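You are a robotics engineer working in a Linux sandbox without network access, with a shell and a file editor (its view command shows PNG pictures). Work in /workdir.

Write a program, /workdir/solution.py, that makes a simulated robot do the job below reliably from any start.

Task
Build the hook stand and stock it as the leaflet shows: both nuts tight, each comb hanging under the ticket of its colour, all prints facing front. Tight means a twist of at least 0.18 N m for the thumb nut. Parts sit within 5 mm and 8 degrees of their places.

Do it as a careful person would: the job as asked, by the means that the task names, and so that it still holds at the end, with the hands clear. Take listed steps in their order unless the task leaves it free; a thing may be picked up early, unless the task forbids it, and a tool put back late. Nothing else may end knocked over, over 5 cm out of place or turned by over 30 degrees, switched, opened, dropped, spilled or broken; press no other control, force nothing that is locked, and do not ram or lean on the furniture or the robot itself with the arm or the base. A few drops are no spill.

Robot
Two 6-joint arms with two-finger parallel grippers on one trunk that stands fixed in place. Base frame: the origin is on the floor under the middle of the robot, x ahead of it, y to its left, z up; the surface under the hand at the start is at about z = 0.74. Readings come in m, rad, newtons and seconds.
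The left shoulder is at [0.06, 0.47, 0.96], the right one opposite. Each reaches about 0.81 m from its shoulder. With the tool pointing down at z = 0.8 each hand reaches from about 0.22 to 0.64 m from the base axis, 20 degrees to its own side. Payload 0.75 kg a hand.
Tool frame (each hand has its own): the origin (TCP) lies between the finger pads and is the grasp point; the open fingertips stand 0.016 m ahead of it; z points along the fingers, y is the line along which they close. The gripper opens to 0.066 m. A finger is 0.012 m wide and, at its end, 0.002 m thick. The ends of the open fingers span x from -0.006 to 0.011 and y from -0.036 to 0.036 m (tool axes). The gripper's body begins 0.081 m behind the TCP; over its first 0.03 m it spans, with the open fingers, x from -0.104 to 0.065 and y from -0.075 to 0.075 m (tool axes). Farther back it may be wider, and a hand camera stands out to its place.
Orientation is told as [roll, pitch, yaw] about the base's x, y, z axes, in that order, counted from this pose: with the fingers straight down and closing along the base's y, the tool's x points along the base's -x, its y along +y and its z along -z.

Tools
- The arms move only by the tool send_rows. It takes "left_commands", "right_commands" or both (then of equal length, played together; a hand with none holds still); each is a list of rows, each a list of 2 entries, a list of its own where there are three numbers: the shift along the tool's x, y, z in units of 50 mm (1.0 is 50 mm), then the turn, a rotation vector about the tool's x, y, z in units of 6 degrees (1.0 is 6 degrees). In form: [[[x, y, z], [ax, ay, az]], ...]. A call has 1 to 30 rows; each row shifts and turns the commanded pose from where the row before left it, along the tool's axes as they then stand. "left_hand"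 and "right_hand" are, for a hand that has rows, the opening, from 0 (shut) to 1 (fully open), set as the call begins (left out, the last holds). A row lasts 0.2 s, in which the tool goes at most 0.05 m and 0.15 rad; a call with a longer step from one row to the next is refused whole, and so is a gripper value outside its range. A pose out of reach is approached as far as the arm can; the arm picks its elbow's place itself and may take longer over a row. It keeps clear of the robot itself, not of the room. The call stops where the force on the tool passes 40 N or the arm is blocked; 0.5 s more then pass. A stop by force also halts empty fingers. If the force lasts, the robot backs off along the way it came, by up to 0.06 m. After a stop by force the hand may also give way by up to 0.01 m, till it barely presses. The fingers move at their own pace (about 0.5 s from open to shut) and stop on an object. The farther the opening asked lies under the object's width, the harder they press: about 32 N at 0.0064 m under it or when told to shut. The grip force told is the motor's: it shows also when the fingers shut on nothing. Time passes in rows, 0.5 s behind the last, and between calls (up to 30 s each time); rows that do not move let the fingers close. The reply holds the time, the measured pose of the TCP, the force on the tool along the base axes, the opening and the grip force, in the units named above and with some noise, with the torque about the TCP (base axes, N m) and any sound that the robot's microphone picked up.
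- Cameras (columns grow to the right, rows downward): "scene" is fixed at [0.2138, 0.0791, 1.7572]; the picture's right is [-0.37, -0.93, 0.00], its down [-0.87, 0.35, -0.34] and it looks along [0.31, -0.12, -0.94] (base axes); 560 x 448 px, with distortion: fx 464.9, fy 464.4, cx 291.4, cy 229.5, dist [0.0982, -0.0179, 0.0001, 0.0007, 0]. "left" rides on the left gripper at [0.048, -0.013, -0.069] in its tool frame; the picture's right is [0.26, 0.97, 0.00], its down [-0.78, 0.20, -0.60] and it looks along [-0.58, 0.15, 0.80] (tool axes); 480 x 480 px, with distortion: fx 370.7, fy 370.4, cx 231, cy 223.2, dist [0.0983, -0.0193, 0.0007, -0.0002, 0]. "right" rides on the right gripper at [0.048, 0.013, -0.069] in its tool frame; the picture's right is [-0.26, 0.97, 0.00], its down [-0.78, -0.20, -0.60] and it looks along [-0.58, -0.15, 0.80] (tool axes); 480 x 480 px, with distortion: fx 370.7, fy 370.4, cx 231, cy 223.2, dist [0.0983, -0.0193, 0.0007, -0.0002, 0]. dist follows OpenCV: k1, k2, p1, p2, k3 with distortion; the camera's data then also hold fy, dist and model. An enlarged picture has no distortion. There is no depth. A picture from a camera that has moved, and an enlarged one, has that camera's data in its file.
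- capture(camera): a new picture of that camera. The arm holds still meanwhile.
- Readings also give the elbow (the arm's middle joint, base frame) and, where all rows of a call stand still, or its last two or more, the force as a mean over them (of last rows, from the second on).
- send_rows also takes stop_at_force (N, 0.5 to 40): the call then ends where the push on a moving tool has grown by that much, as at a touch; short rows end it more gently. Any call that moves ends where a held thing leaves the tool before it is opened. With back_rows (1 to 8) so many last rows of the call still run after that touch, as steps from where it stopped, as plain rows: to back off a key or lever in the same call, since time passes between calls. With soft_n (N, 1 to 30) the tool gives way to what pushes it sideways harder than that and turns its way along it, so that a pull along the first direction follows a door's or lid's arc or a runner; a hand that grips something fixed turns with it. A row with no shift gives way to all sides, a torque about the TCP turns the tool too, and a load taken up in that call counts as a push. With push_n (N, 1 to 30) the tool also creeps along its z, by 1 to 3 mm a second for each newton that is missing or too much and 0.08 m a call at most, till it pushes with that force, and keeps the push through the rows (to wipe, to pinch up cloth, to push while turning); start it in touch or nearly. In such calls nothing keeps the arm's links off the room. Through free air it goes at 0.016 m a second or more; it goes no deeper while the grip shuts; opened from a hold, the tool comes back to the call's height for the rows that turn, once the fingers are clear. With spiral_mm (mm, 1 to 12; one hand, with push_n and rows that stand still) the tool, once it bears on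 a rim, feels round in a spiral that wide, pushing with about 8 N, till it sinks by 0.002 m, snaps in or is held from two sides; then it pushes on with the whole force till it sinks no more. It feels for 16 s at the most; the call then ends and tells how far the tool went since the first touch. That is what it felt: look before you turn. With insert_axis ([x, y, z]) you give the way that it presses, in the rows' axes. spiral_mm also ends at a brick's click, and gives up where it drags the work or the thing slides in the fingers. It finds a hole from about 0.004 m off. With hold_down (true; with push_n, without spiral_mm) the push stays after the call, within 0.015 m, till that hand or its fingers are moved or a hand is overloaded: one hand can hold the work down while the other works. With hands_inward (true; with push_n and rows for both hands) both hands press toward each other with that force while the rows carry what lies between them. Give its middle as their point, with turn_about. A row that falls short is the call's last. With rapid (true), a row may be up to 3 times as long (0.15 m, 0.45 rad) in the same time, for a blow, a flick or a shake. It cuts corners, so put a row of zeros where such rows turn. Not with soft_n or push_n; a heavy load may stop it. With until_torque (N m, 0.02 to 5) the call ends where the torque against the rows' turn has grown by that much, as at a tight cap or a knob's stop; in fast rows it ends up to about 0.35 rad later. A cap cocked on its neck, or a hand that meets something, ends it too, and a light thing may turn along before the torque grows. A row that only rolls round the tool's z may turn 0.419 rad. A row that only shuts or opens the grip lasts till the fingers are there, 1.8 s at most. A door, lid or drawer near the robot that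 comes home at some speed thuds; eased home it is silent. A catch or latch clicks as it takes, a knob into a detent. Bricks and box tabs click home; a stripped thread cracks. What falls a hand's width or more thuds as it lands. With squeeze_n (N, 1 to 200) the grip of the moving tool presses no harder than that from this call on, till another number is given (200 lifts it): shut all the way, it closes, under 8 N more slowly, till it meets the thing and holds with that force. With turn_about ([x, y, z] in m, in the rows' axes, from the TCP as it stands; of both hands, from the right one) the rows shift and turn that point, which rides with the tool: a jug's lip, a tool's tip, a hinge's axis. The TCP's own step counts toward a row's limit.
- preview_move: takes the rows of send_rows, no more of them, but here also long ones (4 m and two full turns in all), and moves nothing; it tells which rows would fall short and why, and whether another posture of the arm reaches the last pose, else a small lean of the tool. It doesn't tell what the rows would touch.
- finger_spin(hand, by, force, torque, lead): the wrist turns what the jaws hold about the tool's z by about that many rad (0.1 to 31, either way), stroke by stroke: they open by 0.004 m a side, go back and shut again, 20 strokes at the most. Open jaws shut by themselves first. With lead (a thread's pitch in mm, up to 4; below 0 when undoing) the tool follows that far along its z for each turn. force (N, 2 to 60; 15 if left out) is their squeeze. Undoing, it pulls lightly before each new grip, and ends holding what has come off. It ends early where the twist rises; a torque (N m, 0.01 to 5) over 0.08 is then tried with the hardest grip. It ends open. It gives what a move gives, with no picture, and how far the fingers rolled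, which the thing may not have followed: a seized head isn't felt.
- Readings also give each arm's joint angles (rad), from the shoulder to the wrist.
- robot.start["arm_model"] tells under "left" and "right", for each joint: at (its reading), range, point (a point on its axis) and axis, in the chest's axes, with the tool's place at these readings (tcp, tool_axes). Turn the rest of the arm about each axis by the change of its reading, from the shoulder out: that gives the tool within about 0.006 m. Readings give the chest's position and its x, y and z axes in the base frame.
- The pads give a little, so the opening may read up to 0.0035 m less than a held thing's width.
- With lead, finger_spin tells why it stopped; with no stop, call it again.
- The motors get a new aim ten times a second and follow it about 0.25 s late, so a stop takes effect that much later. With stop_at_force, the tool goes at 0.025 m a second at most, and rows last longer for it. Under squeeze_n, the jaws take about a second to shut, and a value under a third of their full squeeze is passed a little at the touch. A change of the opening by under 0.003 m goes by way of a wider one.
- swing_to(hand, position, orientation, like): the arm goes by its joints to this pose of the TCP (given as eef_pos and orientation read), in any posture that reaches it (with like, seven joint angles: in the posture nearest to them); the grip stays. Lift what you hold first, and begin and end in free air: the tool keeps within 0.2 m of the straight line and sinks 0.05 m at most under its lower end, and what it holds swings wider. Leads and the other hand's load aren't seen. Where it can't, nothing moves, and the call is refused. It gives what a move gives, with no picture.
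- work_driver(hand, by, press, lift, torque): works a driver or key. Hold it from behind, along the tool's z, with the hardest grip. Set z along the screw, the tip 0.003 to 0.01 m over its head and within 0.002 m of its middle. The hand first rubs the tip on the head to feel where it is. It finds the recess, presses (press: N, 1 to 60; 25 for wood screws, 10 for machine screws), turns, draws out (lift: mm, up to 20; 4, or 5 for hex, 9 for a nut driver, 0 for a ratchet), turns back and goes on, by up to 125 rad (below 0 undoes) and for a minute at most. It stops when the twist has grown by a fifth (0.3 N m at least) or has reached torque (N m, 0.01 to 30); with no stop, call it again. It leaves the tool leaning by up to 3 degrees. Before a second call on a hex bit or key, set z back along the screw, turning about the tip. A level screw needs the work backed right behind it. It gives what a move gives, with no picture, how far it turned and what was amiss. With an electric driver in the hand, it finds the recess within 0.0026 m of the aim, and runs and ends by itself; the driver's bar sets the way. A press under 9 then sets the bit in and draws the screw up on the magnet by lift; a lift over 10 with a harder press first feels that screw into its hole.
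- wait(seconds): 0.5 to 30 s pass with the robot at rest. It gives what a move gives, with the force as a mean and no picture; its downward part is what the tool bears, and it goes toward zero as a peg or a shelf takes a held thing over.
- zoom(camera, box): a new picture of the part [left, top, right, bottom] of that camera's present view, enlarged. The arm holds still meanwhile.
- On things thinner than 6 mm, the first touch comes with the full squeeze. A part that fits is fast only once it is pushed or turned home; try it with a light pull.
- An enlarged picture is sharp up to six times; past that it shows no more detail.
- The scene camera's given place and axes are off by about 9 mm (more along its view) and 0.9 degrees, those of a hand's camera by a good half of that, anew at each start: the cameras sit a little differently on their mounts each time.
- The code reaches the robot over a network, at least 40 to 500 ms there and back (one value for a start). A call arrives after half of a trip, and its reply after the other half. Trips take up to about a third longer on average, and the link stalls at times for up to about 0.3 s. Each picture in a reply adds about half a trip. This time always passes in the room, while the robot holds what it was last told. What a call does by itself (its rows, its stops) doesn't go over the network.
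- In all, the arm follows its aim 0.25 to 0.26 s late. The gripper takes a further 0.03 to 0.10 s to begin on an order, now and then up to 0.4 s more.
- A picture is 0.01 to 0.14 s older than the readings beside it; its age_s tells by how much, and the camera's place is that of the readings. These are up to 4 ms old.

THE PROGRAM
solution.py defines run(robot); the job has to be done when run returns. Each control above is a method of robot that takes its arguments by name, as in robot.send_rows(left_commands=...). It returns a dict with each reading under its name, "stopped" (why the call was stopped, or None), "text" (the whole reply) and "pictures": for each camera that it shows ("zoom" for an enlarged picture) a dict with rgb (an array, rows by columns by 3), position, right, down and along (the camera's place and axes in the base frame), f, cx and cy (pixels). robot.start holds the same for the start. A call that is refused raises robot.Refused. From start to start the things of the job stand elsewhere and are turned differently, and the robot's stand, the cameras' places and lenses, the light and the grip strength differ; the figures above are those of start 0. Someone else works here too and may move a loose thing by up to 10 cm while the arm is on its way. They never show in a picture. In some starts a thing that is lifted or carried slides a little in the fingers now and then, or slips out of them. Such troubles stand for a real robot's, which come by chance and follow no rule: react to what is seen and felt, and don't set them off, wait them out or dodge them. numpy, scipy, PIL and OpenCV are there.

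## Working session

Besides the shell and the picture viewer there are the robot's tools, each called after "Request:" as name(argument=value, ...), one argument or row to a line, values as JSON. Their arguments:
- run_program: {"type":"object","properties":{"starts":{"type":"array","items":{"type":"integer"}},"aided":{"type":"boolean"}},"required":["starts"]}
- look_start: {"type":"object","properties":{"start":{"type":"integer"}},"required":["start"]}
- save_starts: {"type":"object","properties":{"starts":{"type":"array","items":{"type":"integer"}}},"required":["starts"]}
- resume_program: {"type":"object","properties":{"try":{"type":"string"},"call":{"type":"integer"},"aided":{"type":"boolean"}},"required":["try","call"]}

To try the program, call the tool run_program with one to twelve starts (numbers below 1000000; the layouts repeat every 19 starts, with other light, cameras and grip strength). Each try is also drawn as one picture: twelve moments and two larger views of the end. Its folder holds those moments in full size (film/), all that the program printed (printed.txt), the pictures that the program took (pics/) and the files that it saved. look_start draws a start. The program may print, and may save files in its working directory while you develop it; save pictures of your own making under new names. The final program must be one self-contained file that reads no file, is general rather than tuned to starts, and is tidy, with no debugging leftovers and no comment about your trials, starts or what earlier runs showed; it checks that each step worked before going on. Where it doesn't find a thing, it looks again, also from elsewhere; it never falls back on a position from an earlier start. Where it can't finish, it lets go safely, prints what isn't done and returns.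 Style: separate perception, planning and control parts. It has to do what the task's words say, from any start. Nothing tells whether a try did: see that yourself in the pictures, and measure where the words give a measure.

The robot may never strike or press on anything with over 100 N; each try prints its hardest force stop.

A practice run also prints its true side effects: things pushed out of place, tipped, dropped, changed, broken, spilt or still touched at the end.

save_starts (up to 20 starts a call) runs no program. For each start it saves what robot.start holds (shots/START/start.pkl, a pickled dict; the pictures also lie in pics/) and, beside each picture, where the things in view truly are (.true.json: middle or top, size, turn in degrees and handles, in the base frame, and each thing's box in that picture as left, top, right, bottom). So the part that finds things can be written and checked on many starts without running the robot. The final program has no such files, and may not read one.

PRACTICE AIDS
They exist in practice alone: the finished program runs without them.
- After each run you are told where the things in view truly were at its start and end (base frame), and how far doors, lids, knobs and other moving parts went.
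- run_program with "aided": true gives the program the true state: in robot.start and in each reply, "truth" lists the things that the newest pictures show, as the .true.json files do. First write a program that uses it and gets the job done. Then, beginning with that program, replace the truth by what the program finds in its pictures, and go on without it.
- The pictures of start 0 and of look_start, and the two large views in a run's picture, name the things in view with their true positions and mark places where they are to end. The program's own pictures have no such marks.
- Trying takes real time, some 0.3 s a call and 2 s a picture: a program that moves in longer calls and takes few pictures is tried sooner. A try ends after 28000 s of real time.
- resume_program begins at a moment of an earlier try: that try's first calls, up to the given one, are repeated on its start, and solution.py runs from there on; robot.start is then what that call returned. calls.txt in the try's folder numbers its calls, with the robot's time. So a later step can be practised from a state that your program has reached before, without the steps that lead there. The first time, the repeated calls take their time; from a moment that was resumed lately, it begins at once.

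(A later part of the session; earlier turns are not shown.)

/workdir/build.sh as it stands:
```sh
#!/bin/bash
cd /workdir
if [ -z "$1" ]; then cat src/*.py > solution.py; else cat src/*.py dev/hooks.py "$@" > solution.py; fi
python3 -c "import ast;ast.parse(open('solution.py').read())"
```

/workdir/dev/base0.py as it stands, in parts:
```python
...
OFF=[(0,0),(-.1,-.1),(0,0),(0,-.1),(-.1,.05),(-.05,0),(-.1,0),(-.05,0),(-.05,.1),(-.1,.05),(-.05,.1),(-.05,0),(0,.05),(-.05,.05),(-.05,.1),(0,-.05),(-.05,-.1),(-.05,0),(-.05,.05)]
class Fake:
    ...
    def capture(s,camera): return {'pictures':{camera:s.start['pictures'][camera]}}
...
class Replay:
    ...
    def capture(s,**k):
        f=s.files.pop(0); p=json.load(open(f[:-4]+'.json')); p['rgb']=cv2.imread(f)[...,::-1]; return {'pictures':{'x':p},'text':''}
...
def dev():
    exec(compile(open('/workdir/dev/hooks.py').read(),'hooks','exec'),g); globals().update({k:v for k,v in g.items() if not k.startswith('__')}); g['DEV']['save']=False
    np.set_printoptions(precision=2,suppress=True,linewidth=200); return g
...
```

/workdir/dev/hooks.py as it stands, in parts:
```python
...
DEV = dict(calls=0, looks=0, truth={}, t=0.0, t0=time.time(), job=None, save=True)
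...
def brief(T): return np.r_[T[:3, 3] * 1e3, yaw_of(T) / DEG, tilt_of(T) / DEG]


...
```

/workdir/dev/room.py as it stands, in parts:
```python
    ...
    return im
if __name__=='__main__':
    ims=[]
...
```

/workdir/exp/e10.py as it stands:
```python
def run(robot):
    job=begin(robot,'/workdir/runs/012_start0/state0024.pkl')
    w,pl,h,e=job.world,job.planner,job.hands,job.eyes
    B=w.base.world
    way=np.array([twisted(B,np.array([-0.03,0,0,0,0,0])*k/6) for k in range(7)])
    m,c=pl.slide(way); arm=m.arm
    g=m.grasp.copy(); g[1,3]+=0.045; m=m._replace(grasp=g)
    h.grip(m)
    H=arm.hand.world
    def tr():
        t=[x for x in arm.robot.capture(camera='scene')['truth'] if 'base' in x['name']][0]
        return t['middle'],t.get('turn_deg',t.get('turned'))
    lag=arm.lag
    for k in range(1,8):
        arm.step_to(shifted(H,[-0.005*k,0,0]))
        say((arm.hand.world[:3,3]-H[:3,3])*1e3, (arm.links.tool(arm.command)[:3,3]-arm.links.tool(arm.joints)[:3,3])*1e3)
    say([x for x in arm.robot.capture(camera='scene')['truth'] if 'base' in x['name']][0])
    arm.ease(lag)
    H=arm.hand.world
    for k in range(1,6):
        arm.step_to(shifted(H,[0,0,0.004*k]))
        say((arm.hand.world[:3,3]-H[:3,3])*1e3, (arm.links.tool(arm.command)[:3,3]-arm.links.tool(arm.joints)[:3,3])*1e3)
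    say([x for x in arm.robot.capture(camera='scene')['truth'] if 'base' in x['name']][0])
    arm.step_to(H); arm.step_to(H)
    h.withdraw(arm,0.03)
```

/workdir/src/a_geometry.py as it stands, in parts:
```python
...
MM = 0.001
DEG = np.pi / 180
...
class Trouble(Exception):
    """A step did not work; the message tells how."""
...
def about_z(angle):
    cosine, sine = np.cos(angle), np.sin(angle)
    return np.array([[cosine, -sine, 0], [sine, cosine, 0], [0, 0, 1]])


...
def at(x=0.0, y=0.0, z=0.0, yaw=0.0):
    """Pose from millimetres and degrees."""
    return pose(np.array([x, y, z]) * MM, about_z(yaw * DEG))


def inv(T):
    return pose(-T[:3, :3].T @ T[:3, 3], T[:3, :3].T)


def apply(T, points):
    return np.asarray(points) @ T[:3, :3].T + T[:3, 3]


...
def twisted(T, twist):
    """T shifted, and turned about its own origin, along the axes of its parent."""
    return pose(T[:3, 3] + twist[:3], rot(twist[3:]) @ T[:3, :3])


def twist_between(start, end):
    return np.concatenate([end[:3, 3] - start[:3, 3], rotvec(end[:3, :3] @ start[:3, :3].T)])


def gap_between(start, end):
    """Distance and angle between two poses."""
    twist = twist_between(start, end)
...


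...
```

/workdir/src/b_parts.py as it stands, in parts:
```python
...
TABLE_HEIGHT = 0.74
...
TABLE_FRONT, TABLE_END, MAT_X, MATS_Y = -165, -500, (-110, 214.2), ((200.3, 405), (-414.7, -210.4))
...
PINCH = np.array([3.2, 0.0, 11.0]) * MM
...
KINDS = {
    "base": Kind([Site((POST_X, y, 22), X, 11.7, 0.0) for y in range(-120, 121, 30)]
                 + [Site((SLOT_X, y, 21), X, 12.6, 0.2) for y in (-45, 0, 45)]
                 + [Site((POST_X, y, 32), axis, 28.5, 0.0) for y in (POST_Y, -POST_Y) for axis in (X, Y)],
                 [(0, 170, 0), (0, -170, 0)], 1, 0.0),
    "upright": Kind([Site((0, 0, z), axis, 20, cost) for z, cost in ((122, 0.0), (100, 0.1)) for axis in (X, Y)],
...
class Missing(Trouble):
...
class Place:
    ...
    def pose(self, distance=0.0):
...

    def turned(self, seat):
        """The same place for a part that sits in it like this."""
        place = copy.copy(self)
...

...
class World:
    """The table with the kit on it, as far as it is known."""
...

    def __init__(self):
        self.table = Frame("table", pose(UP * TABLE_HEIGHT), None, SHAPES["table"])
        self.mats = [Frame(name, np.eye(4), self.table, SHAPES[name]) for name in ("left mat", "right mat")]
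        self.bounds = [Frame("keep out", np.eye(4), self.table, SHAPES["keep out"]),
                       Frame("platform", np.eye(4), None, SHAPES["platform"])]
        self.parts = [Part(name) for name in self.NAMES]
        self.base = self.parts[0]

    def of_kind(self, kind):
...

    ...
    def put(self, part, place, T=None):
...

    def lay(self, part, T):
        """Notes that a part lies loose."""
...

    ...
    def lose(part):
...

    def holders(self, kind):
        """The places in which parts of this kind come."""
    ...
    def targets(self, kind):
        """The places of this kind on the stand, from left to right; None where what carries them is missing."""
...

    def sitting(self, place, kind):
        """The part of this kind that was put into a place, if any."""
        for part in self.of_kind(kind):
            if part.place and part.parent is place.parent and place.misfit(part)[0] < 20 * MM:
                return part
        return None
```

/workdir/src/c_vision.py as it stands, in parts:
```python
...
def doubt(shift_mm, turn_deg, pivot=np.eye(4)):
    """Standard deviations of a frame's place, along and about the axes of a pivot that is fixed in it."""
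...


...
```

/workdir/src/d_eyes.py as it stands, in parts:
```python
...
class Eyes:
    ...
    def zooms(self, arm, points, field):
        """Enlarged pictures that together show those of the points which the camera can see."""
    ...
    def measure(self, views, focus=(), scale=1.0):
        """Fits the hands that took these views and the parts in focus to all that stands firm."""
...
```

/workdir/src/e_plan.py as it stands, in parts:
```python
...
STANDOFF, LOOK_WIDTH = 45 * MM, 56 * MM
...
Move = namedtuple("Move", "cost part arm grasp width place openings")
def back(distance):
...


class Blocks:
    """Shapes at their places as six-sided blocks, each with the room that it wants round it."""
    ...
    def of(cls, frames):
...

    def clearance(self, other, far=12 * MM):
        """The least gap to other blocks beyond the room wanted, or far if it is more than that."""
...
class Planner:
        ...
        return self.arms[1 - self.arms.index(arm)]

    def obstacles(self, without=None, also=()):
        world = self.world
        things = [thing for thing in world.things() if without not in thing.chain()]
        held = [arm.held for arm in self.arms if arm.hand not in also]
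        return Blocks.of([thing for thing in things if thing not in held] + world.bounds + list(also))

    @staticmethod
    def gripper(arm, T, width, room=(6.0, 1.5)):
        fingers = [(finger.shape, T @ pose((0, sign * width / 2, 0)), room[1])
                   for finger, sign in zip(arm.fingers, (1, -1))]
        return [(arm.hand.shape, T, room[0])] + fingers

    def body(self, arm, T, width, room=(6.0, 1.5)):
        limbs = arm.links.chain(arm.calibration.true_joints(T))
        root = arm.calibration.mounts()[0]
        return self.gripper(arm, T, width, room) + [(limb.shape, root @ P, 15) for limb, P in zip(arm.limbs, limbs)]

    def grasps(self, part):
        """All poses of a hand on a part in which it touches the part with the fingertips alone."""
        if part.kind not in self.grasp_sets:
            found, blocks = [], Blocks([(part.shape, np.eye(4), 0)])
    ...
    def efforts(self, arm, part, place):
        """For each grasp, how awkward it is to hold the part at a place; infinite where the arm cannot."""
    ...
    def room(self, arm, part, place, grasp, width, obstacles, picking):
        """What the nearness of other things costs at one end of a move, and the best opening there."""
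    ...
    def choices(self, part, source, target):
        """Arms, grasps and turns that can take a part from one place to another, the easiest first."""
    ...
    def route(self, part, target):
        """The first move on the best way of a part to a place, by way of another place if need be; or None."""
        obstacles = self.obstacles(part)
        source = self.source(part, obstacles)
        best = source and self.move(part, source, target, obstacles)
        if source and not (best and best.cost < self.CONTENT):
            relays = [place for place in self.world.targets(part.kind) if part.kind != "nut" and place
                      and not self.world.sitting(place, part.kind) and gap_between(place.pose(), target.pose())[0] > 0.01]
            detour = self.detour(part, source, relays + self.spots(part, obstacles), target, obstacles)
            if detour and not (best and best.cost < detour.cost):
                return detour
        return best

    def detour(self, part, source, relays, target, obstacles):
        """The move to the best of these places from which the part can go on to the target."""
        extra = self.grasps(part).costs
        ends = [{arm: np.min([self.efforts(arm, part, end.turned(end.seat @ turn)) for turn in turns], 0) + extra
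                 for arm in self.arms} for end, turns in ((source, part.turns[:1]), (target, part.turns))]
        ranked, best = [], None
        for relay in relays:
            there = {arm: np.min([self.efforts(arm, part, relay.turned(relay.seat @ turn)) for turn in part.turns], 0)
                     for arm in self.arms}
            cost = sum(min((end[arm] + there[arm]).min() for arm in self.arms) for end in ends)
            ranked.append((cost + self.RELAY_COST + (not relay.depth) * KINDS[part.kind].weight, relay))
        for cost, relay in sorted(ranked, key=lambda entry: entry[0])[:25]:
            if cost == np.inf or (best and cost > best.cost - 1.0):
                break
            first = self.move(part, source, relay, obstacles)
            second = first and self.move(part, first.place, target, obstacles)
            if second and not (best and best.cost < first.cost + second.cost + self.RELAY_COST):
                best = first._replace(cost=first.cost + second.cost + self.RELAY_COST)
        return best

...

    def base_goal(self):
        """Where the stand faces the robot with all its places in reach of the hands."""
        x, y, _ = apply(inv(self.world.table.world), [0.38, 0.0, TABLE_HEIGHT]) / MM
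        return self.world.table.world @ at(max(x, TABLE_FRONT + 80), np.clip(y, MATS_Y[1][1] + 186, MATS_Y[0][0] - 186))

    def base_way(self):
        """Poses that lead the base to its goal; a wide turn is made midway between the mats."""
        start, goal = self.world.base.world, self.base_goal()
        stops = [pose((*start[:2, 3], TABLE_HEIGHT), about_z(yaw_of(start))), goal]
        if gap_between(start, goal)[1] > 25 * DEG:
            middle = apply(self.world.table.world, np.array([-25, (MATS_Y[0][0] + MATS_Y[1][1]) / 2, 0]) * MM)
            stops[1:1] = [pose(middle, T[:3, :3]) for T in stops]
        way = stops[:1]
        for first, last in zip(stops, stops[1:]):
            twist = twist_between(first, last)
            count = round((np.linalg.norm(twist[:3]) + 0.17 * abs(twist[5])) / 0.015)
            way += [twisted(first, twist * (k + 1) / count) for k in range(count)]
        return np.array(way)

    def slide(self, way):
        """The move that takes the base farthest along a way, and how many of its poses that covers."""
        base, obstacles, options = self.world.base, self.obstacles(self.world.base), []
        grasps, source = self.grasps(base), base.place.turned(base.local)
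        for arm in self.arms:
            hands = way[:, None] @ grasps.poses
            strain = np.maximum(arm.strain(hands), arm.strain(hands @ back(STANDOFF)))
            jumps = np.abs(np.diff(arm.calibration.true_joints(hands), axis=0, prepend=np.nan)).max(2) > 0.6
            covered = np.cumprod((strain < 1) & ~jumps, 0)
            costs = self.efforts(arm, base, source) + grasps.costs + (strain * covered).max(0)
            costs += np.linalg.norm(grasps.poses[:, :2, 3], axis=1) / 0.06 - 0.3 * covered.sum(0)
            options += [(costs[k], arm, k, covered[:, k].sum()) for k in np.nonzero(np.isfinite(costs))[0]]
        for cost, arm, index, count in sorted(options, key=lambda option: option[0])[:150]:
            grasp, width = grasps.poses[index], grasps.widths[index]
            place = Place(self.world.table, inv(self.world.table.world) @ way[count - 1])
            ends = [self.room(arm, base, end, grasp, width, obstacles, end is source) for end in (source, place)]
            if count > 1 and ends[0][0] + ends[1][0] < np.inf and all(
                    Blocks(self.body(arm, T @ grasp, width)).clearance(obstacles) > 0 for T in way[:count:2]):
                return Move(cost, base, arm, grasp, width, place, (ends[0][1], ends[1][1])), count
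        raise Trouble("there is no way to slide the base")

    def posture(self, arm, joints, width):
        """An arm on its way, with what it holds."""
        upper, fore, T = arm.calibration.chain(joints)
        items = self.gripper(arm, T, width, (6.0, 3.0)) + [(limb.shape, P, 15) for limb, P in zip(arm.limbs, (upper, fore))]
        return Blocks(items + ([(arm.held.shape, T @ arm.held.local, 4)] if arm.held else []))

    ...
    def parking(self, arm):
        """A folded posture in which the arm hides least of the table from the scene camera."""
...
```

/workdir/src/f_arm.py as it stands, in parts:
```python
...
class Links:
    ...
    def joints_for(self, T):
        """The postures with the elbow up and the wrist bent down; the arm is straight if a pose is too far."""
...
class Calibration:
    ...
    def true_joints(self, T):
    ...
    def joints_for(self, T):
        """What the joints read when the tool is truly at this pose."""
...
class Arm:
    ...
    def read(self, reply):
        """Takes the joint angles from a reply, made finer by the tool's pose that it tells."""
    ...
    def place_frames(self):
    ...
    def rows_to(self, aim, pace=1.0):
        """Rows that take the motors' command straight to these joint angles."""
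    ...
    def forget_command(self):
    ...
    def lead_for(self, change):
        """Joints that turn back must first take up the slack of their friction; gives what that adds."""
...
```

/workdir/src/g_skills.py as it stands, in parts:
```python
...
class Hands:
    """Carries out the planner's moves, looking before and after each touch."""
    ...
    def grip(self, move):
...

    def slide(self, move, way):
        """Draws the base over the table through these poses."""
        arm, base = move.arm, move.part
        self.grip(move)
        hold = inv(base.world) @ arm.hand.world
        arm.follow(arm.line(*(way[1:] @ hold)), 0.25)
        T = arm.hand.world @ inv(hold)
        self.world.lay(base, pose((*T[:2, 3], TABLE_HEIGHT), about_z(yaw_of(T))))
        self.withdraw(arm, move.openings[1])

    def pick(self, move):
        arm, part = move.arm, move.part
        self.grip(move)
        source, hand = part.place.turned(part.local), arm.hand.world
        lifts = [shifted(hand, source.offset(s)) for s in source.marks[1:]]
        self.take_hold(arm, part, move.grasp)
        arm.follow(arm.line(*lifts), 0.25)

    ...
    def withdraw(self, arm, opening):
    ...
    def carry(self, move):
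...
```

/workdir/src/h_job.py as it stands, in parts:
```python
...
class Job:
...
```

Request:
resume_program(
  try="012_start0",
  call=24,
  aided=true,
)

```text
start 0: the program crashed; ended at 73 s after 5 calls; force stops 0; side effects: none; picture: runs/014_start0/film.png
truly, at the start (base frame, m): hook stand base middle [0.577, -0.004, 0.762], turned -97.0 degrees; upright middle [0.655, 0.245, 0.829], turned -90.0 degrees; upright middle [0.655, 0.305, 0.829], turned -90.0 degrees; dotted back panel middle [0.52, 0.38, 0.812], turned 0.0 degrees; hook bar middle [0.438, -0.027, 0.751], turned -88.0 degrees; display hook middle [0.434, -0.233, 0.779], turned -90.0 degrees; green comb middle [0.647, -0.335, 0.801], turned -90.0 degrees; green ticket middle [0.465, 0.24, 0.766], turned -90.0 degrees; display hook middle [0.434, -0.285, 0.779], turned -90.0 degrees; pink comb middle [0.567, -0.255, 0.801], turned -90.0 degrees; pink ticket middle [0.545, 0.24, 0.766], turned -90.0 degrees; display hook middle [0.434, -0.337, 0.779], turned -90.0 degrees; orange comb middle [0.647, -0.255, 0.801], turned -90.0 degrees; orange ticket middle [0.465, 0.31, 0.766], turned -90.0 degrees; display hook middle [0.434, -0.389, 0.779], turned -90.0 degrees; purple comb middle [0.567, -0.335, 0.801], turned -90.0 degrees
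truly, at the end (base frame, m): hook stand base middle [0.577, -0.004, 0.762], turned -97.0 degrees; upright middle [0.655, 0.245, 0.829], turned -90.0 degrees; upright middle [0.655, 0.305, 0.829], turned -90.0 degrees; dotted back panel middle [0.52, 0.38, 0.812], turned 0.0 degrees; hook bar middle [0.438, -0.027, 0.751], turned -88.0 degrees; display hook middle [0.434, -0.233, 0.779], turned -90.0 degrees; green comb middle [0.647, -0.335, 0.801], turned -90.0 degrees; green ticket middle [0.465, 0.24, 0.766], turned -90.0 degrees; display hook middle [0.434, -0.285, 0.779], turned -90.0 degrees; pink comb middle [0.567, -0.255, 0.801], turned -90.0 degrees; pink ticket middle [0.545, 0.24, 0.766], turned -90.0 degrees; display hook middle [0.434, -0.337, 0.779], turned -90.0 degrees; orange comb middle [0.647, -0.255, 0.801], turned -90.0 degrees; orange ticket middle [0.465, 0.31, 0.766], turned -90.0 degrees; display hook middle [0.434, -0.389, 0.779], turned -90.0 degrees; purple comb middle [0.567, -0.335, 0.801], turned -90.0 degrees
[24 64s 4r]   path right 1 0.2s
[27 70s 11r]  look1 x1.0 000_right:0.65/250 001_zoom:0.81/250 | base:0.73/500 | right hand [-1.9 -1.4  1.2 -0.   0.6 -0. ]; base [-0.2 -0.7  0.1  0.  -0.1  0. ] 0.4s
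[29 73s 13r]    step err [-2.2 -1.  -1.2] 0.3d lag [  0.3  -6.8 -14.5  -2.3   3.    4.9] F [-16.3 -14.9   3. ] 
Traceback (most recent call last):
  File "solution.py", line 2267, in run
    h.grip(m)
    ~~~~~~^^^
  File "solution.py", line 1920, in grip
    self.approach(arm, part, move.grasp, move.openings[0])
    ~~~~~~~~~~~~~^^^^^^^^^^^^^^^^^^^^^^^^^^^^^^^^^^^^^^^^^
  File "solution.py", line 1913, in approach
    arm.step_to(part.world @ grasp @ back(distance))
    ~~~~~~~~~~~^^^^^^^^^^^^^^^^^^^^^^^^^^^^^^^^^^^^^
  File "solution.py", line 2169, in <lambda>
    setattr(cls, name, lambda self, *a, **k: f(old, self, *a, **k))
                                             ~^^^^^^^^^^^^^^^^^^^^
  File "solution.py", line 2213, in _
    old(self, T, point, *a); p = self.held; place = DEV.get("place")
    ~~~^^^^^^^^^^^^^^^^^^^^
  File "solution.py", line 1856, in step_to
    self.follow(self.line(pose(apply(T, point) - rotation @ point, rotation)), 0.5)
                ~~~~~~~~~^^^^^^^^^^^^^^^^^^^^^^^^^^^^^^^^^^^^^^^^^^^^^^^^^^^^
  File "solution.py", line 1848, in line
    raise Trouble(f"the {self.side} arm cannot go straight there")
<run_path>.Trouble: the right arm cannot go straight there
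```

```bash
cd /workdir; sed -i 's/g\[1,3\]+=0.045/g[1,3]+=0.0/' exp/e10.py; ./build.sh exp/e10.py
```

```text
(no output)
```

Request:
resume_program(
  try="012_start0",
  call=24,
  aided=true,
)

```text
start 0: the program crashed; ended at 93 s after 26 calls; force stops 1, the hardest at 40 N; side effects: hooks base is still touched; picture: runs/015_start0/film.png
truly, at the start (base frame, m): hook stand base middle [0.577, -0.004, 0.762], turned -97.0 degrees; upright middle [0.655, 0.245, 0.829], turned -90.0 degrees; upright middle [0.655, 0.305, 0.829], turned -90.0 degrees; dotted back panel middle [0.52, 0.38, 0.812], turned 0.0 degrees; hook bar middle [0.438, -0.027, 0.751], turned -88.0 degrees; display hook middle [0.434, -0.233, 0.779], turned -90.0 degrees; green comb middle [0.647, -0.335, 0.801], turned -90.0 degrees; green ticket middle [0.465, 0.24, 0.766], turned -90.0 degrees; display hook middle [0.434, -0.285, 0.779], turned -90.0 degrees; pink comb middle [0.567, -0.255, 0.801], turned -90.0 degrees; pink ticket middle [0.545, 0.24, 0.766], turned -90.0 degrees; display hook middle [0.434, -0.337, 0.779], turned -90.0 degrees; orange comb middle [0.647, -0.255, 0.801], turned -90.0 degrees; orange ticket middle [0.465, 0.31, 0.766], turned -90.0 degrees; display hook middle [0.434, -0.389, 0.779], turned -90.0 degrees; purple comb middle [0.567, -0.335, 0.801], turned -90.0 degrees
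truly, at the end (base frame, m): hook stand base middle [0.541, -0.008, 0.762], turned -97.0 degrees; upright middle [0.655, 0.245, 0.829], turned -90.0 degrees; upright middle [0.655, 0.305, 0.829], turned -90.0 degrees; dotted back panel middle [0.52, 0.38, 0.812], turned 0.0 degrees; hook bar middle [0.436, -0.027, 0.751], turned -89.0 degrees; display hook middle [0.434, -0.233, 0.779], turned -90.0 degrees; green comb middle [0.647, -0.335, 0.801], turned -90.0 degrees; green ticket middle [0.465, 0.24, 0.766], turned -90.0 degrees; display hook middle [0.434, -0.285, 0.779], turned -90.0 degrees; pink comb middle [0.567, -0.255, 0.801], turned -90.0 degrees; pink ticket middle [0.545, 0.24, 0.766], turned -90.0 degrees; display hook middle [0.434, -0.337, 0.779], turned -90.0 degrees; orange comb middle [0.647, -0.255, 0.801], turned -90.0 degrees; orange ticket middle [0.465, 0.31, 0.766], turned -90.0 degrees; display hook middle [0.434, -0.389, 0.779], turned -90.0 degrees; purple comb middle [0.567, -0.335, 0.801], turned -90.0 degrees
g [ 54.7 -12.6   7.3  19.8  17.2   5.7] F [ 22.3   3.3 -10.8] 
[43 87s 26r] [-26.5  -4.7   0.5] [-29.3  26.   13.9]
[44 88s 27r]    step err [ 2.9 -2.1  0.3] 1.0d lag [ 59.8 -16.1  17.6  27.6   7.5 -13.8] F [27.7  5.6 -7.8] 
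[44 88s 27r] [-32.1  -2.1   0.3] [-32.5  27.5  13.6]
[45 88s 28r] {'name': 'hook stand base', 'centre': [0.544, -0.006, 0.762], 'size': [0.34, 0.145, 0.044], 'yaw': -97.0, 'tilt': 0, 'foot_top_z': [0.74, 0.784]}
[47 90s 30r]    step err [-0.1 -0.  -3.9] 0.2d lag [ -4.3 -23.6  13.2   2.4  -1.4  -4.8] F [ 3.6  5.1 -8.3] 
[47 90s 30r] [-0.1  0.   0.1] [ 2.3  0.2 18.1]
[48 91s 31r]    step err [-1.4 -1.8 -7.9] 0.7d lag [ -3.3 -36.4  13.2   1.2  -0.8   2.9] F [ 12.9  11.9 -12.4] 
[48 91s 31r] [-1.3 -1.7  0.2] [ 3.3  1.8 25.8]
[49 92s 32r]    step err [ -2.4  -2.6 -11.7] 1.1d lag [ -3.  -55.   13.6   4.   -1.    8.8] F [ 19.8  19.3 -17.8] 
[49 92s 32r] [-2.3 -2.5  0.4] [ 5.2  4.1 37.4]
[50 93s 33r] STOPPED send_rows stopped in row 1 (right hand): the force on the tool passed its limit at 40 N (the readings are from after the stop); the commanded pose is now the measured one
Traceback (most recent call last):
  File "solution.py", line 2280, in run
    arm.step_to(shifted(H,[0,0,0.004*k]))
    ~~~~~~~~~~~^^^^^^^^^^^^^^^^^^^^^^^^^^
  File "solution.py", line 2169, in <lambda>
    setattr(cls, name, lambda self, *a, **k: f(old, self, *a, **k))
                                             ~^^^^^^^^^^^^^^^^^^^^
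  File "solution.py", line 2213, in _
    old(self, T, point, *a); p = self.held; place = DEV.get("place")
    ~~~^^^^^^^^^^^^^^^^^^^^
  File "solution.py", line 1856, in step_to
    self.follow(self.line(pose(apply(T, point) - rotation @ point, rotation)), 0.5)
    ~~~~~~~~~~~^^^^^^^^^^^^^^^^^^^^^^^^^^^^^^^^^^^^^^^^^^^^^^^^^^^^^^^^^^^^^^^^^^^^
  File "solution.py", line 1836, in follow
    self.send(rows + [self.STILL] * (len(rows) > 4), width)
    ~~~~~~~~~^^^^^^^^^^^^^^^^^^^^^^^^^^^^^^^^^^^^^^^^^^^^^^
  File "solution.py", line 1807, in send
    raise Trouble(f"the {self.side} arm was stopped: {self.reply['stopped']}")
<run_path>.Trouble: the right arm was stopped: stopped in row 1 (right hand): the force on the tool passed its limit at 40 N (the readings are from after the stop); the commanded pose is now the measured one
```

```bash
cd /workdir; sed -n 9,30p runs/015_start0/printed.txt
```

```text
[36 79s 18r]    step err [-0.4 -0.1 -1.2] 0.3d lag [ -1.2 -16.2  11.    1.6  -6.5  -1.5] F [-11.9 -10.4   3. ] 
[37 81s 19r]   width 0.0 -> 12.8 force 31.8
[38 82s 20r]    step err [ 4.6 -0.1 -0. ] 0.7d lag [  4.1 -24.9  25.4  -3.6  -3.1  -0.8] F [23.3 18.6 -5.9] 
[38 82s 20r] [-0.5 -0.1 -0.1] [-2.4  2.4 15.5]
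[39 83s 21r]    step err [ 4.1 -3.6 -0. ] 0.7d lag [ 10.4 -20.3  15.9   0.2   9.    3.1] F [26.4 17.7 -9.5] 
[39 83s 21r] [-6.1 -3.6 -0. ] [-6.5  5.8 15.3]
[40 84s 22r]    step err [ 5.2 -5.3 -0. ] 0.7d lag [ 19.8 -16.6   9.5   6.9  16.1   7.3] F [27.4 16.5 -7.8] 
[40 84s 22r] [-9.9 -5.3 -0. ] [-11.6  10.8  15.2]
[41 85s 23r]    step err [ 6.9 -6.3  0.1] 0.6d lag [ 32.8 -18.4  15.7  15.9  11.6   8.2] F [28.8 12.5 -7.8] 
[41 85s 23r] [-13.2  -6.2   0.1] [-18.6  16.7  14.9]
[42 86s 24r]    step err [ 6.9 -6.1  0.1] 0.6d lag [ 47.  -20.1  20.2  17.5   8.   10.6] F [27.5  9.2 -8.1] 
[42 86s 24r] [-18.2  -6.1   0.1] [-25.6  22.1  14.6]
[43 87s 26r]    step err [ 3.6 -4.7  0.5] 0.9d lag [ 54.7 -12.6   7.3  19.8  17.2   5.7] F [ 22.3   3.3 -10.8] 
[43 87s 26r] [-26.5  -4.7   0.5] [-29.3  26.   13.9]
[44 88s 27r]    step err [ 2.9 -2.1  0.3] 1.0d lag [ 59.8 -16.1  17.6  27.6   7.5 -13.8] F [27.7  5.6 -7.8] 
[44 88s 27r] [-32.1  -2.1   0.3] [-32.5  27.5  13.6]
[45 88s 28r] {'name': 'hook stand base', 'centre': [0.544, -0.006, 0.762], 'size': [0.34, 0.145, 0.044], 'yaw': -97.0, 'tilt': 0, 'foot_top_z': [0.74, 0.784]}
[47 90s 30r]    step err [-0.1 -0.  -3.9] 0.2d lag [ -4.3 -23.6  13.2   2.4  -1.4  -4.8] F [ 3.6  5.1 -8.3] 
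[47 90s 30r] [-0.1  0.   0.1] [ 2.3  0.2 18.1]
[48 91s 31r]    step err [-1.4 -1.8 -7.9] 0.7d lag [ -3.3 -36.4  13.2   1.2  -0.8   2.9] F [ 12.9  11.9 -12.4] 
[48 91s 31r] [-1.3 -1.7  0.2] [ 3.3  1.8 25.8]
[49 92s 32r]    step err [ -2.4  -2.6 -11.7] 1.1d lag [ -3.  -55.   13.6   4.   -1.    8.8] F [ 19.8  19.3 -17.8] 
```

```bash
cd /workdir; python3 - <<'E'
s=open('src/e_plan.py').read()
a=s.index('    def slide(self, way):'); b=s.index('    def posture(self, arm, joints, width):')
s=s[:a]+'''    def coverage(self, arm, way):
        """For each grasp on the base, its cost and how many poses of a way the arm can follow with it."""
        base = self.world.base
        hands = way[:, None] @ self.grasps(base).poses
        strain = np.maximum(arm.strain(hands), arm.strain(hands @ back(STANDOFF)))
        jumps = np.abs(np.diff(arm.calibration.true_joints(hands), axis=0, prepend=np.nan)).max(2) > 0.6
        costs = 0.5 * self.efforts(arm, base, base.place.turned(base.local)) + self.grasps(base).costs
        return costs, np.cumprod((strain < 0.95) & ~jumps, 0).sum(0)

    def tow(self, arm, index, way, obstacles):
        """A hand's part in sliding the base, and the hand's blocks for as long as it has room on the way."""
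        base, bodies = self.world.base, []
        grasp, width = self.grasps(base).poses[index], self.grasps(base).widths[index]
        cost, opening = self.room(arm, base, base.place.turned(base.local), grasp, width, obstacles, True)
        for T in way if cost < np.inf else ():
            body = Blocks([item for d in (0, STANDOFF) for item in self.body(arm, T @ grasp @ back(d), opening, (10, 3))])
            if body.clearance(obstacles, MM) < 0:
                break
            bodies.append(body)
        return Move(cost, base, arm, grasp, width, None, (opening, opening)), bodies

    def slide(self, way):
        """The grips that take the heavy base farthest along a way, and the poses that they cover.

        The last grasp of each arm stands for none: one hand alone only draws the base nearer, by its middle.
        """
        obstacles, points = self.obstacles(self.world.base), self.grasps(self.world.base).poses[:, :2, 3]
        (left, left_counts), (right, right_counts) = (self.coverage(arm, way) for arm in self.arms)
        costs = np.full((len(points) + 1,) * 2, np.inf)
        costs[:-1, :-1] = (left[:, None] + right + 0.5 / (np.linalg.norm(points[:, None] - points, axis=2) + 0.01)
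                           + np.linalg.norm(points[:, None] + points, axis=2) / 0.12)
        costs[:-1, -1], costs[-1, :-1] = (cost + 8 + np.abs(points[:, 1]) / 0.02 for cost in (left, right))
        counts, tows = np.minimum.outer(np.append(left_counts, 5), np.append(right_counts, 5)), {}
        for _ in range(400):
            scores = np.where(counts >= min(3, len(way)), costs - 0.4 * counts, np.inf)
            pair = np.unravel_index(scores.argmin(), scores.shape)
            if scores[pair] == np.inf:
                break
            team, count = [(arm, k) for arm, k in zip(self.arms, pair) if k < len(points)], counts[pair]
            for arm, k in set(team) - set(tows):
                line = counts[k] if arm is self.arms[0] else counts[:, k]
                tows[arm, k] = self.tow(arm, k, way[:line.max()], obstacles)
                np.minimum(line, len(tows[arm, k][1]), out=line)
            if counts[pair] == count and len(team) == 2:
                apart = [a.clearance(b, MM) > 0 for a, b in zip(*(tows[member][1] for member in team))]
                counts[pair] = np.cumprod(apart).sum()
            if counts[pair] == count:
                return [tows[member][0] for member in team], way[:count]
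        raise Trouble("there is no way to slide the base")

'''+s[b:]
s=s.replace('''    def base_goal(self):''','''    def stow(self, part, target, later):
        """The move to a spot outside what is reserved, best one from which the part can later go to its target."""
        obstacles = self.obstacles(part)
        source, spots = self.source(part, obstacles), self.spots(part, obstacles)
        if not source:
            return None
        later = self.obstacles(part, [thing for thing in later])
        best = self.detour(part, source, spots, target, obstacles, later)
        if not best:
            spots.sort(key=lambda spot: min([choice[0] for choice in self.choices(part, source, spot)], default=np.inf))
            best = next(filter(None, (self.move(part, source, spot, obstacles) for spot in spots[:25])), None)
        return best

    def base_goal(self):''')
s=s.replace("later = self.obstacles(part, [thing for thing in later])\n        best = self.detour(part, source, spots, target, obstacles, later)","best = self.detour(part, source, spots, target, obstacles, self.obstacles(part, later))")
s=s.replace("def detour(self, part, source, relays, target, obstacles):","def detour(self, part, source, relays, target, obstacles, later):")
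s=s.replace("second = first and self.move(part, first.place, target, obstacles)","second = first and self.move(part, first.place, target, later)")
s=s.replace("relays + self.spots(part, obstacles), target, obstacles)","relays + self.spots(part, obstacles), target, obstacles, obstacles)")
open('src/e_plan.py','w').write(s)

s=open('src/b_parts.py').read()
s=s.replace('''    def sitting(self, place, kind):''','''    def finished(self, base_pose):
        """A world like this one in which the stand is complete."""
        world = World()
        world.table.local = self.table.local
        world.lay(world.base, base_pose)
        for kind in self.STEPS:
            for part, place in zip(world.of_kind(kind), world.targets(kind)):
                world.put(part, place)
        return world

    def sitting(self, place, kind):''')
s=s.replace('''
    def __init__(self):
        self.table = Frame''','''    STEPS = ["upright", "panel", "bar", "nut", "hook", "comb", "ticket", "sign"]

    def __init__(self):
        self.table = Frame''')
open('src/b_parts.py','w').write(s)

s=open('src/f_arm.py').read()
s+='''

def steer(aims):
    """Sends each arm's command toward its pose in one call; what the arms fall short by is left as a pull."""
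    rows = {}
    for arm, T in aims.items():
        joints = arm.calibration.joints_for(T)
        arm.lead_for(joints - (arm.command - arm.lead - arm.lag))
        rows[arm] = arm.rows_to(joints + arm.lead + arm.lag, 0.15)
    count = max(map(len, rows.values()))
    reply = arm.robot.send_rows(**{f"{arm.side}_commands": own + [arm.STILL] * (count - len(own))
                                   for arm, own in rows.items()})
    for arm in aims:
        arm.read(reply)
        if reply["stopped"]:
            arm.forget_command()
    return not reply["stopped"]
'''
open('src/f_arm.py','w').write(s)

s=open('src/g_skills.py').read()
a=s.index('    def slide(self, move, way):'); b=s.index('    def pick(self, move):')
s=s[:a]+'''    def slide(self, moves, way):
        """Draws the base through these poses; the hands aim ahead of it by as much as it takes to move it."""
        base = self.world.base
        for move in moves:
            self.grip(move)
        holds = {move.arm: inv(base.world) @ move.arm.hand.world for move in moves}
        ahead, limit = np.zeros(6), doubt((35, 35, 0), (0, 0, 10)).sizes
        for T in [*way[1:], *[way[-1]] * 4]:
            free = steer({arm: twisted(T, ahead) @ hold for arm, hold in holds.items()})
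            self.world.lay(base, self.held_base(holds))
            error = twist_between(base.world, T)
            if not free or np.linalg.norm(error[:3]) > 35 * MM or gap_between(base.world, way[-1]) < (2 * MM, 0):
                break
            ahead = np.clip(ahead + 0.6 * error, -limit, limit)
        steer({arm: arm.hand.world for arm in holds})
        for move in moves:
            self.withdraw(move.arm, move.openings[1])

    @staticmethod
    def held_base(holds):
        """The level pose of the base that agrees best with the hands that hold it."""
        own = np.array([hold[:3, 3] + side * Y for hold in holds.values() for side in (-0.01, 0.01)])
        seen = np.array([apply(arm.hand.world @ inv(hold), points)
                         for (arm, hold), points in zip(holds.items(), own.reshape(-1, 2, 3))]).reshape(-1, 3)
        own, seen = (points[:, :2] @ [1, 1j] for points in (own, seen))
        turn = np.angle(np.vdot(own - own.mean(), seen - seen.mean()))
        origin = seen.mean() - own.mean() * np.exp(1j * turn)
        return pose((origin.real, origin.imag, TABLE_HEIGHT), about_z(turn))

'''+s[b:]
s=s.replace("gap_between(base.world, way[-1]) < (2 * MM, 0):","self.near(base.world, way[-1], 0.4):")
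s=s.replace('''    @staticmethod
    def held_base(holds):''','''    @staticmethod
    def near(T, goal, scale=1.0):
        shift, turn = gap_between(T, goal)
        return shift < 12 * MM * scale and turn < 3 * DEG * scale

    @staticmethod
    def held_base(holds):''')
open('src/g_skills.py','w').write(s)

s=open('src/h_job.py').read()
s+='''
    def clear_way(self, way):
        """Puts aside the loose parts that lie where the base has to pass."""
        world, planner = self.world, self.planner
        swept, stand = Blocks([(world.base.shape, T, 10) for T in way]), world.finished(way[-1])
        planner.reserved = [swept]
        for kind in ("nut", "bar", "hook"):
            earlier = [part for part in stand.parts if part.kind in ["base", *world.STEPS[:world.STEPS.index(kind)]]]
            parts = sorted((part for part in world.of_kind(kind) if part.parent), key=lambda part: -part.world[1, 3])
            for part, target in zip(parts, stand.targets(kind)):
                if Blocks.of([part]).clearance(swept, MM) < 0:
                    move = planner.stow(part, target, earlier)
                    if not move:
                        raise Trouble(f"the {part.name} cannot be put out of the base's way")
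                    self.hands.carry(move)
        planner.reserved = []

    def settle_base(self):
        world, planner, eyes = self.world, self.planner, self.eyes
        for _ in range(10):
            if self.hands.near(world.base.world, planner.base_goal()):
                return
            self.clear_way(planner.base_way())
            moves, way = planner.slide(planner.base_way())
            self.hands.slide(moves, way)
            views = eyes.zooms(None, [world.base.world[:3, 3]], 0.45) + [eyes.capture(move.arm) for move in moves]
            if eyes.measure(views, [world.base], 3.0).seen[world.base] < eyes.SEEN:
                raise Missing(world.base)
        raise Trouble("the base does not come to its place")
'''
open('src/h_job.py','w').write(s)
E
cat > dev/t_slide.py <<'E'
from base0 import *
globals().update({k:v for k,v in dev().items() if k[:2]!='__'})
def setup(n):
    r=Fake(n); j=Job(r); DEV['job']=j; w=j.world
    w.table.local=pose((0.47+OFF[n][0],OFF[n][1],0.74))
    for kind in KINDS:
        for part, place in zip(w.of_kind(kind), w.holders(kind)): w.put(part, place)
    for a in j.arms: a.joints=j.planner.parking(a); a.place_frames()
    for t in r.truth:
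        c=t.get('centre') or t.get('middle')
        if 'base' in t['name']: w.lay(w.base,pose((c[0],c[1],0.74),about_z((t['yaw']+90)*DEG)))
        if 'bar' in t['name']: w.lay(w.of_kind('bar')[0],pose((c[0],c[1],0.74),about_z((t['yaw']+90)*DEG)))
    return j
if __name__=='__main__':
  for n in map(int,sys.argv[1:]):
    j=setup(n); w=j.world; pl=j.planner
    if not w.base.parent: print(n,'no base'); continue
    w.lose(w.of_kind('bar')[0])
    print(n,brief(w.base.world),'goal',brief(pl.base_goal()))
    for k in range(9):
        if Hands.near(w.base.world,pl.base_goal()): break
        t=time.time(); way=pl.base_way()
        try: ms,wy=pl.slide(way)
        except Trouble as e: print('  ',e,time.time()-t); break
        print('  ',len(wy),'/',len(way),[(m.arm.side[0],apply(m.grasp,PINCH)[:2].round(3).tolist(),m.grasp[:3,2].round(1).tolist()) for m in ms],brief(wy[-1])[[0,1,3]],f'{time.time()-t:.1f}s')
        w.lay(w.base,wy[-1])
E
python3 dev/t_slide.py 0 1 3 7 8 10 14 15 16 17
```

```text
0 [577.  -4. 740.  -7.   0.] goal [385.   0. 740.   0.   0.]
   15 / 15 [('l', [-0.061, 0.045], [0.0, -0.5, -0.9]), ('r', [-0.061, -0.045], [0.0, 0.5, -0.9])] [385.   0.  -0.] 0.8s
1 [ 464. -115.  740.    1.    0.] goal [380.  -85.7 740.    0.    0. ]
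   7 / 7 [('l', [0.043, 0.15], [0.0, -0.3, -0.9]), ('r', [0.043, -0.15], [0.0, 0.0, -1.0])] [380.  -85.7   0. ] 0.9s
3 [ 602. -107.  740.    0.    0.] goal [385.  -85.7 740.    0.    0. ]
   5 / 16 [('r', [-0.061, 0.0], [0.0, 0.3, -0.9])] [ 544.13 -101.32    0.  ] 0.7s
   5 / 12 [('r', [-0.061, 0.0], [0.0, 0.3, -0.9])] [486.27 -95.64   0.  ] 0.0s
   8 / 8 [('l', [0.043, 0.15], [0.0, -0.5, -0.9]), ('r', [0.043, -0.15], [0.0, 0.2, -1.0])] [385.  -85.7   0. ] 0.1s
7 [ 562.   26.  740. -177.    0.] goal [380.   0. 740.   0.   0.]
   24 / 48 [('l', [0.043, -0.15], [0.0, 0.0, -1.0]), ('r', [0.043, 0.15], [0.0, 0.0, -1.0])] [ 395.     -5.05 -116.31] 1.0s
   25 / 25 [('l', [-0.061, 0.045], [0.0, 0.2, -1.0]), ('r', [0.043, -0.15], [0.0, 0.0, -1.0])] [380.   0.   0.] 1.0s
8 [543.  86. 740.   1.   0.] goal [380.   75.6 740.    0.    0. ]
   5 / 12 [('l', [-0.061, 0.0], [0.0, -0.3, -0.9])] [483.73  82.22   0.64] 0.8s
   8 / 8 [('l', [0.043, 0.15], [0.0, 0.0, -1.0]), ('r', [-0.061, -0.045], [0.0, 0.3, -0.9])] [380.   75.6   0. ] 0.2s
10 [549.  94. 740. 177.   0.] goal [380.   75.6 740.    0.    0. ]
   20 / 48 [('l', [0.043, -0.15], [0.0, 0.0, -1.0]), ('r', [0.043, 0.09], [0.0, -0.5, -0.9])] [395.    94.95 131.49] 1.1s
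   13 / 29 [('l', [0.043, -0.15], [0.0, -0.2, -1.0]), ('r', [-0.061, 0.045], [0.0, -0.3, -0.9])] [395.    94.95  70.8 ] 0.2s
   5 / 17 [('l', [0.043, 0.0], [0.0, -0.2, -1.0])] [395.    94.95  50.57] 0.1s
   5 / 13 [('l', [0.043, 0.0], [0.0, -0.2, -1.0])] [395.    94.95  30.34] 0.1s
   9 / 9 [('l', [0.043, 0.15], [0.0, 0.0, -1.0]), ('r', [-0.061, -0.045], [0.0, 0.3, -0.9])] [380.   75.6   0. ] 0.1s
14 [518.  80. 740. 178.   0.] goal [380.   75.6 740.    0.    0. ]
   22 / 46 [('l', [0.043, -0.15], [0.0, 0.2, -1.0]), ('r', [0.043, 0.15], [0.0, 0.0, -1.0])] [395.    94.95 111.89] 1.0s
   9 / 25 [('l', [0.043, -0.15], [0.0, -0.2, -1.0]), ('r', [-0.061, 0.045], [0.0, -0.3, -0.9])] [395.    94.95  71.2 ] 0.1s
   5 / 17 [('l', [0.043, 0.0], [0.0, -0.2, -1.0])] [395.    94.95  50.86] 0.1s
   5 / 13 [('l', [0.043, 0.0], [0.0, -0.2, -1.0])] [395.    94.95  30.51] 0.0s
   9 / 9 [('l', [0.043, 0.15], [0.0, 0.0, -1.0]), ('r', [-0.061, -0.045], [0.0, 0.3, -0.9])] [380.   75.6   0. ] 0.1s
15 [594. -56. 740.   5.   0.] goal [385.  -35.7 740.    0.    0. ]
   5 / 16 [('r', [-0.061, 0.0], [0.0, 0.5, -0.9])] [538.27 -50.59   3.67] 0.7s
   12 / 12 [('l', [0.043, 0.15], [0.0, -0.3, -0.9]), ('r', [-0.061, -0.045], [0.0, 0.3, -0.9])] [385.  -35.7   0. ] 0.1s
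16 [ 591. -103.  740.   -2.    0.] goal [380.  -85.7 740.    0.    0. ]
   5 / 16 [('r', [-0.061, 0.0], [0.0, 0.3, -0.9])] [534.73 -98.39  -1.47] 0.7s
   5 / 12 [('r', [-0.061, 0.0], [0.0, 0.3, -0.9])] [478.47 -93.77  -0.93] 0.1s
   8 / 8 [('l', [0.043, 0.15], [0.0, -0.3, -0.9]), ('r', [0.043, -0.15], [0.0, 0.0, -1.0])] [380.  -85.7   0. ] 0.1s
17 [568.   5. 740. 173.   0.] goal [380.   0. 740.   0.   0.]
   24 / 48 [('l', [0.043, -0.15], [0.0, 0.0, -1.0]), ('r', [0.043, 0.15], [0.0, 0.0, -1.0])] [395.    -5.05 117.03] 0.9s
   25 / 25 [('l', [0.043, 0.15], [0.0, 0.0, -1.0]), ('r', [-0.061, -0.045], [0.0, -0.2, -1.0])] [380.   0.   0.] 0.9s
```

```bash
cd /workdir; python3 - <<'E'
s=open('src/e_plan.py').read()
s=s.replace("np.array([-25, (MATS_Y","np.array([8, (MATS_Y")
s=s.replace("0.5 / (np.linalg.norm(points[:, None] - points, axis=2) + 0.01)","1.0 / (np.linalg.norm(points[:, None] - points, axis=2) + 0.01)")
s=s.replace("(cost + 8 + np.abs","(cost + 16 + np.abs")
open('src/e_plan.py','w').write(s)
s=open('dev/t_slide.py').read()
s=s.replace("for n in map(int,sys.argv[1:]):\n    j=setup(n); w=j.world; pl=j.planner","for a in sys.argv[1:]:\n    n=int(a.strip('r')); j=setup(n); w=j.world; pl=j.planner\n    if 'r' in a: w.lay(w.base,w.base.world@at(yaw=180))")
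open('dev/t_slide.py','w').write(s)
E
python3 dev/t_slide.py 0 7 10 14 17 0r 3r 12r 16r 1r
```

```text
0 [577.  -4. 740.  -7.   0.] goal [385.   0. 740.   0.   0.]
   15 / 15 [('l', [-0.061, 0.045], [0.0, -0.5, -0.9]), ('r', [-0.061, -0.045], [0.0, 0.5, -0.9])] [385.   0.  -0.] 1.4s
7 [ 562.   26.  740. -177.    0.] goal [380.   0. 740.   0.   0.]
   21 / 48 [('l', [0.043, -0.15], [0.0, 0.2, -1.0]), ('r', [0.043, 0.15], [0.0, 0.0, -1.0])] [ 428.     -5.05 -121.37] 1.5s
   28 / 28 [('l', [-0.061, 0.0], [0.0, 0.0, -1.0]), ('r', [0.043, -0.15], [0.0, 0.2, -1.0])] [380.   0.   0.] 0.4s
10 [549.  94. 740. 177.   0.] goal [380.   75.6 740.    0.    0. ]
   23 / 47 [('l', [0.043, -0.15], [0.0, 0.0, -1.0]), ('r', [0.043, 0.15], [0.0, -0.2, -1.0])] [428.    94.95 106.2 ] 1.6s
   6 / 25 [('l', [0.043, -0.15], [0.0, -0.3, -0.9]), ('r', [-0.061, 0.045], [0.0, -0.5, -0.9])] [428.    94.95  80.91] 0.1s
   5 / 20 [('l', [0.043, 0.0], [0.0, -0.2, -1.0])] [428.    94.95  60.69] 0.1s
   5 / 16 [('l', [0.043, 0.0], [0.0, -0.2, -1.0])] [428.    94.95  40.46] 0.1s
   5 / 12 [('l', [0.043, 0.0], [0.0, -0.2, -1.0])] [428.    94.95  20.23] 0.1s
   8 / 8 [('l', [0.043, 0.15], [0.0, -0.2, -1.0]), ('r', [-0.061, -0.045], [0.0, 0.3, -0.9])] [380.   75.6   0. ] 0.1s
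14 [518.  80. 740. 178.   0.] goal [380.   75.6 740.    0.    0. ]
   21 / 45 [('l', [0.043, -0.15], [0.0, 0.0, -1.0]), ('r', [0.043, 0.15], [0.0, -0.2, -1.0])] [428.    94.95 106.8 ] 1.5s
   6 / 25 [('l', [0.043, -0.15], [0.0, -0.3, -0.9]), ('r', [-0.061, 0.045], [0.0, -0.5, -0.9])] [428.    94.95  81.37] 0.1s
   5 / 20 [('l', [0.043, 0.0], [0.0, -0.2, -1.0])] [428.    94.95  61.03] 0.1s
   5 / 16 [('l', [0.043, 0.0], [0.0, -0.2, -1.0])] [428.    94.95  40.69] 0.1s
   5 / 12 [('l', [0.043, 0.0], [0.0, -0.2, -1.0])] [428.    94.95  20.34] 0.1s
   8 / 8 [('l', [0.043, 0.15], [0.0, -0.2, -1.0]), ('r', [-0.061, -0.045], [0.0, 0.3, -0.9])] [380.   75.6  -0. ] 0.1s
17 [568.   5. 740. 173.   0.] goal [380.   0. 740.   0.   0.]
   19 / 47 [('l', [0.043, -0.15], [0.0, 0.0, -1.0]), ('r', [0.043, 0.15], [0.0, -0.3, -0.9])] [428.    -5.05 127.21] 1.4s
   25 / 29 [('l', [0.043, 0.15], [0.0, -0.2, -1.0]), ('r', [-0.061, -0.045], [0.0, -0.3, -0.9])] [428.    -5.05   5.09] 1.0s
   5 / 5 [('l', [0.043, 0.15], [0.0, -0.2, -1.0]), ('r', [0.043, -0.15], [0.0, 0.0, -1.0])] [380.   0.   0.] 0.1s
0 [577.  -4. 740. 173.   0.] goal [385.   0. 740.   0.   0.]
   14 / 48 [('l', [0.043, -0.15], [0.0, 0.3, -0.9]), ('r', [0.043, 0.15], [0.0, -0.3, -0.9])] [478.    -5.05 142.47] 1.4s
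   5 / 35 [('r', [0.043, 0.0], [0.0, -0.3, -0.9])] [478.    -5.05 122.12] 0.1s
   14 / 31 [('l', [0.043, 0.15], [0.0, 0.0, -1.0]), ('r', [-0.061, 0.0], [0.0, -0.2, -1.0])] [478.    -5.05  55.97] 3.4s
   18 / 18 [('l', [0.043, 0.15], [0.0, -0.2, -1.0]), ('r', [-0.061, -0.045], [0.0, -0.2, -1.0])] [385.   0.   0.] 0.2s
3 [ 602. -107.  740.  180.    0.] goal [385.  -85.7 740.    0.    0. ]
   5 / 51 [('r', [0.043, 0.0], [0.0, -0.5, -0.9])] [ 540.   -106.03  180.  ] 1.3s
   20 / 47 [('l', [0.043, -0.15], [0.0, 0.5, -0.9]), ('r', [0.043, 0.15], [0.0, 0.3, -0.9])] [ 478.   -105.05 -105.  ] 0.2s
   3 / 28 [('l', [-0.061, -0.045], [0.0, 0.5, -0.9]), ('r', [0.043, 0.15], [0.0, 0.6, -0.8])] [ 478.   -105.05  -95.  ] 0.1s
   5 / 26 [('r', [0.043, 0.0], [0.0, 0.3, -0.9])] [ 478.   -105.05  -75.  ] 0.1s
   5 / 22 [('r', [0.043, 0.0], [0.0, 0.3, -0.9])] [ 478.   -105.05  -55.  ] 0.1s
   5 / 18 [('r', [0.043, 0.0], [0.0, 0.2, -1.0])] [ 478.   -105.05  -35.  ] 0.1s
   5 / 14 [('r', [0.043, 0.0], [0.0, 0.3, -0.9])] [ 478.   -105.05  -15.  ] 0.1s
   10 / 10 [('l', [-0.061, 0.045], [0.0, -0.5, -0.9]), ('r', [0.043, -0.15], [0.0, 0.2, -1.0])] [385.  -85.7   0. ] 0.1s
12 [620.  49. 740. 179.   0.] goal [385.   25.6 740.    0.    0. ]
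   5 / 51 [('l', [0.043, -0.06], [0.0, 0.5, -0.9])] [556.89  47.2  179.  ] 1.5s
   17 / 47 [('l', [0.043, -0.15], [0.0, -0.2, -1.0]), ('r', [0.043, 0.15], [0.0, -0.3, -0.9])] [478.    44.95 122.74] 0.2s
   6 / 31 [('l', [0.043, -0.15], [0.0, -0.6, -0.8]), ('r', [0.043, 0.15], [0.0, -0.2, -1.0])] [478.    44.95  97.17] 0.7s
   6 / 26 [('l', [0.043, -0.12], [0.0, -0.6, -0.8]), ('r', [-0.061, 0.045], [0.0, -0.5, -0.9])] [478.    44.95  71.6 ] 0.4s
   5 / 21 [('l', [0.043, 0.0], [0.0, -0.3, -0.9])] [478.    44.95  51.14] 0.1s
   5 / 17 [('l', [0.043, 0.0], [0.0, -0.3, -0.9])] [478.    44.95  30.69] 0.1s
   13 / 13 [('l', [0.043, 0.15], [0.0, -0.2, -1.0]), ('r', [-0.061, -0.045], [0.0, 0.3, -0.9])] [385.   25.6   0. ] 0.1s
16 [ 591. -103.  740.  178.    0.] goal [380.  -85.7 740.    0.    0. ]
   5 / 50 [('r', [0.043, 0.0], [0.0, -0.5, -0.9])] [ 531.73 -103.75  178.  ] 1.3s
   14 / 46 [('l', [0.043, -0.15], [0.0, 0.5, -0.9]), ('r', [0.043, 0.15], [0.0, -0.2, -1.0])] [ 428.   -105.05  147.49] 0.3s
   5 / 33 [('r', [0.043, 0.0], [0.0, -0.2, -1.0])] [ 428.   -105.05  127.14] 0.1s
   5 / 29 [('r', [0.043, 0.0], [0.0, -0.2, -1.0])] [ 428.   -105.05  106.8 ] 0.1s
   5 / 25 [('r', [0.043, 0.0], [0.0, -0.3, -0.9])] [ 428.   -105.05   86.46] 0.1s
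   21 / 21 [('l', [0.043, 0.15], [0.0, -0.2, -1.0]), ('r', [-0.061, -0.045], [0.0, 0.0, -1.0])] [380.  -85.7   0. ] 0.8s
1 [ 464. -115.  740. -179.    0.] goal [380.  -85.7 740.    0.    0. ]
   17 / 43 [('l', [0.043, -0.15], [0.0, 0.0, -1.0]), ('r', [0.043, 0.15], [0.0, 0.0, -1.0])] [ 378.   -105.05 -127.86] 1.7s
   11 / 27 [('l', [-0.061, -0.045], [0.0, 0.3, -0.9]), ('r', [0.043, 0.15], [0.0, 0.2, -1.0])] [ 378.   -105.05  -76.71] 0.2s
   5 / 17 [('r', [0.043, 0.0], [0.0, 0.2, -1.0])] [ 378.   -105.05  -56.26] 0.1s
   5 / 13 [('r', [0.043, 0.0], [0.0, 0.2, -1.0])] [ 378.   -105.05  -35.8 ] 0.1s
   9 / 9 [('l', [-0.061, 0.045], [0.0, -0.5, -0.9]), ('r', [0.043, -0.15], [0.0, 0.0, -1.0])] [380.  -85.7   0. ] 0.1s
```

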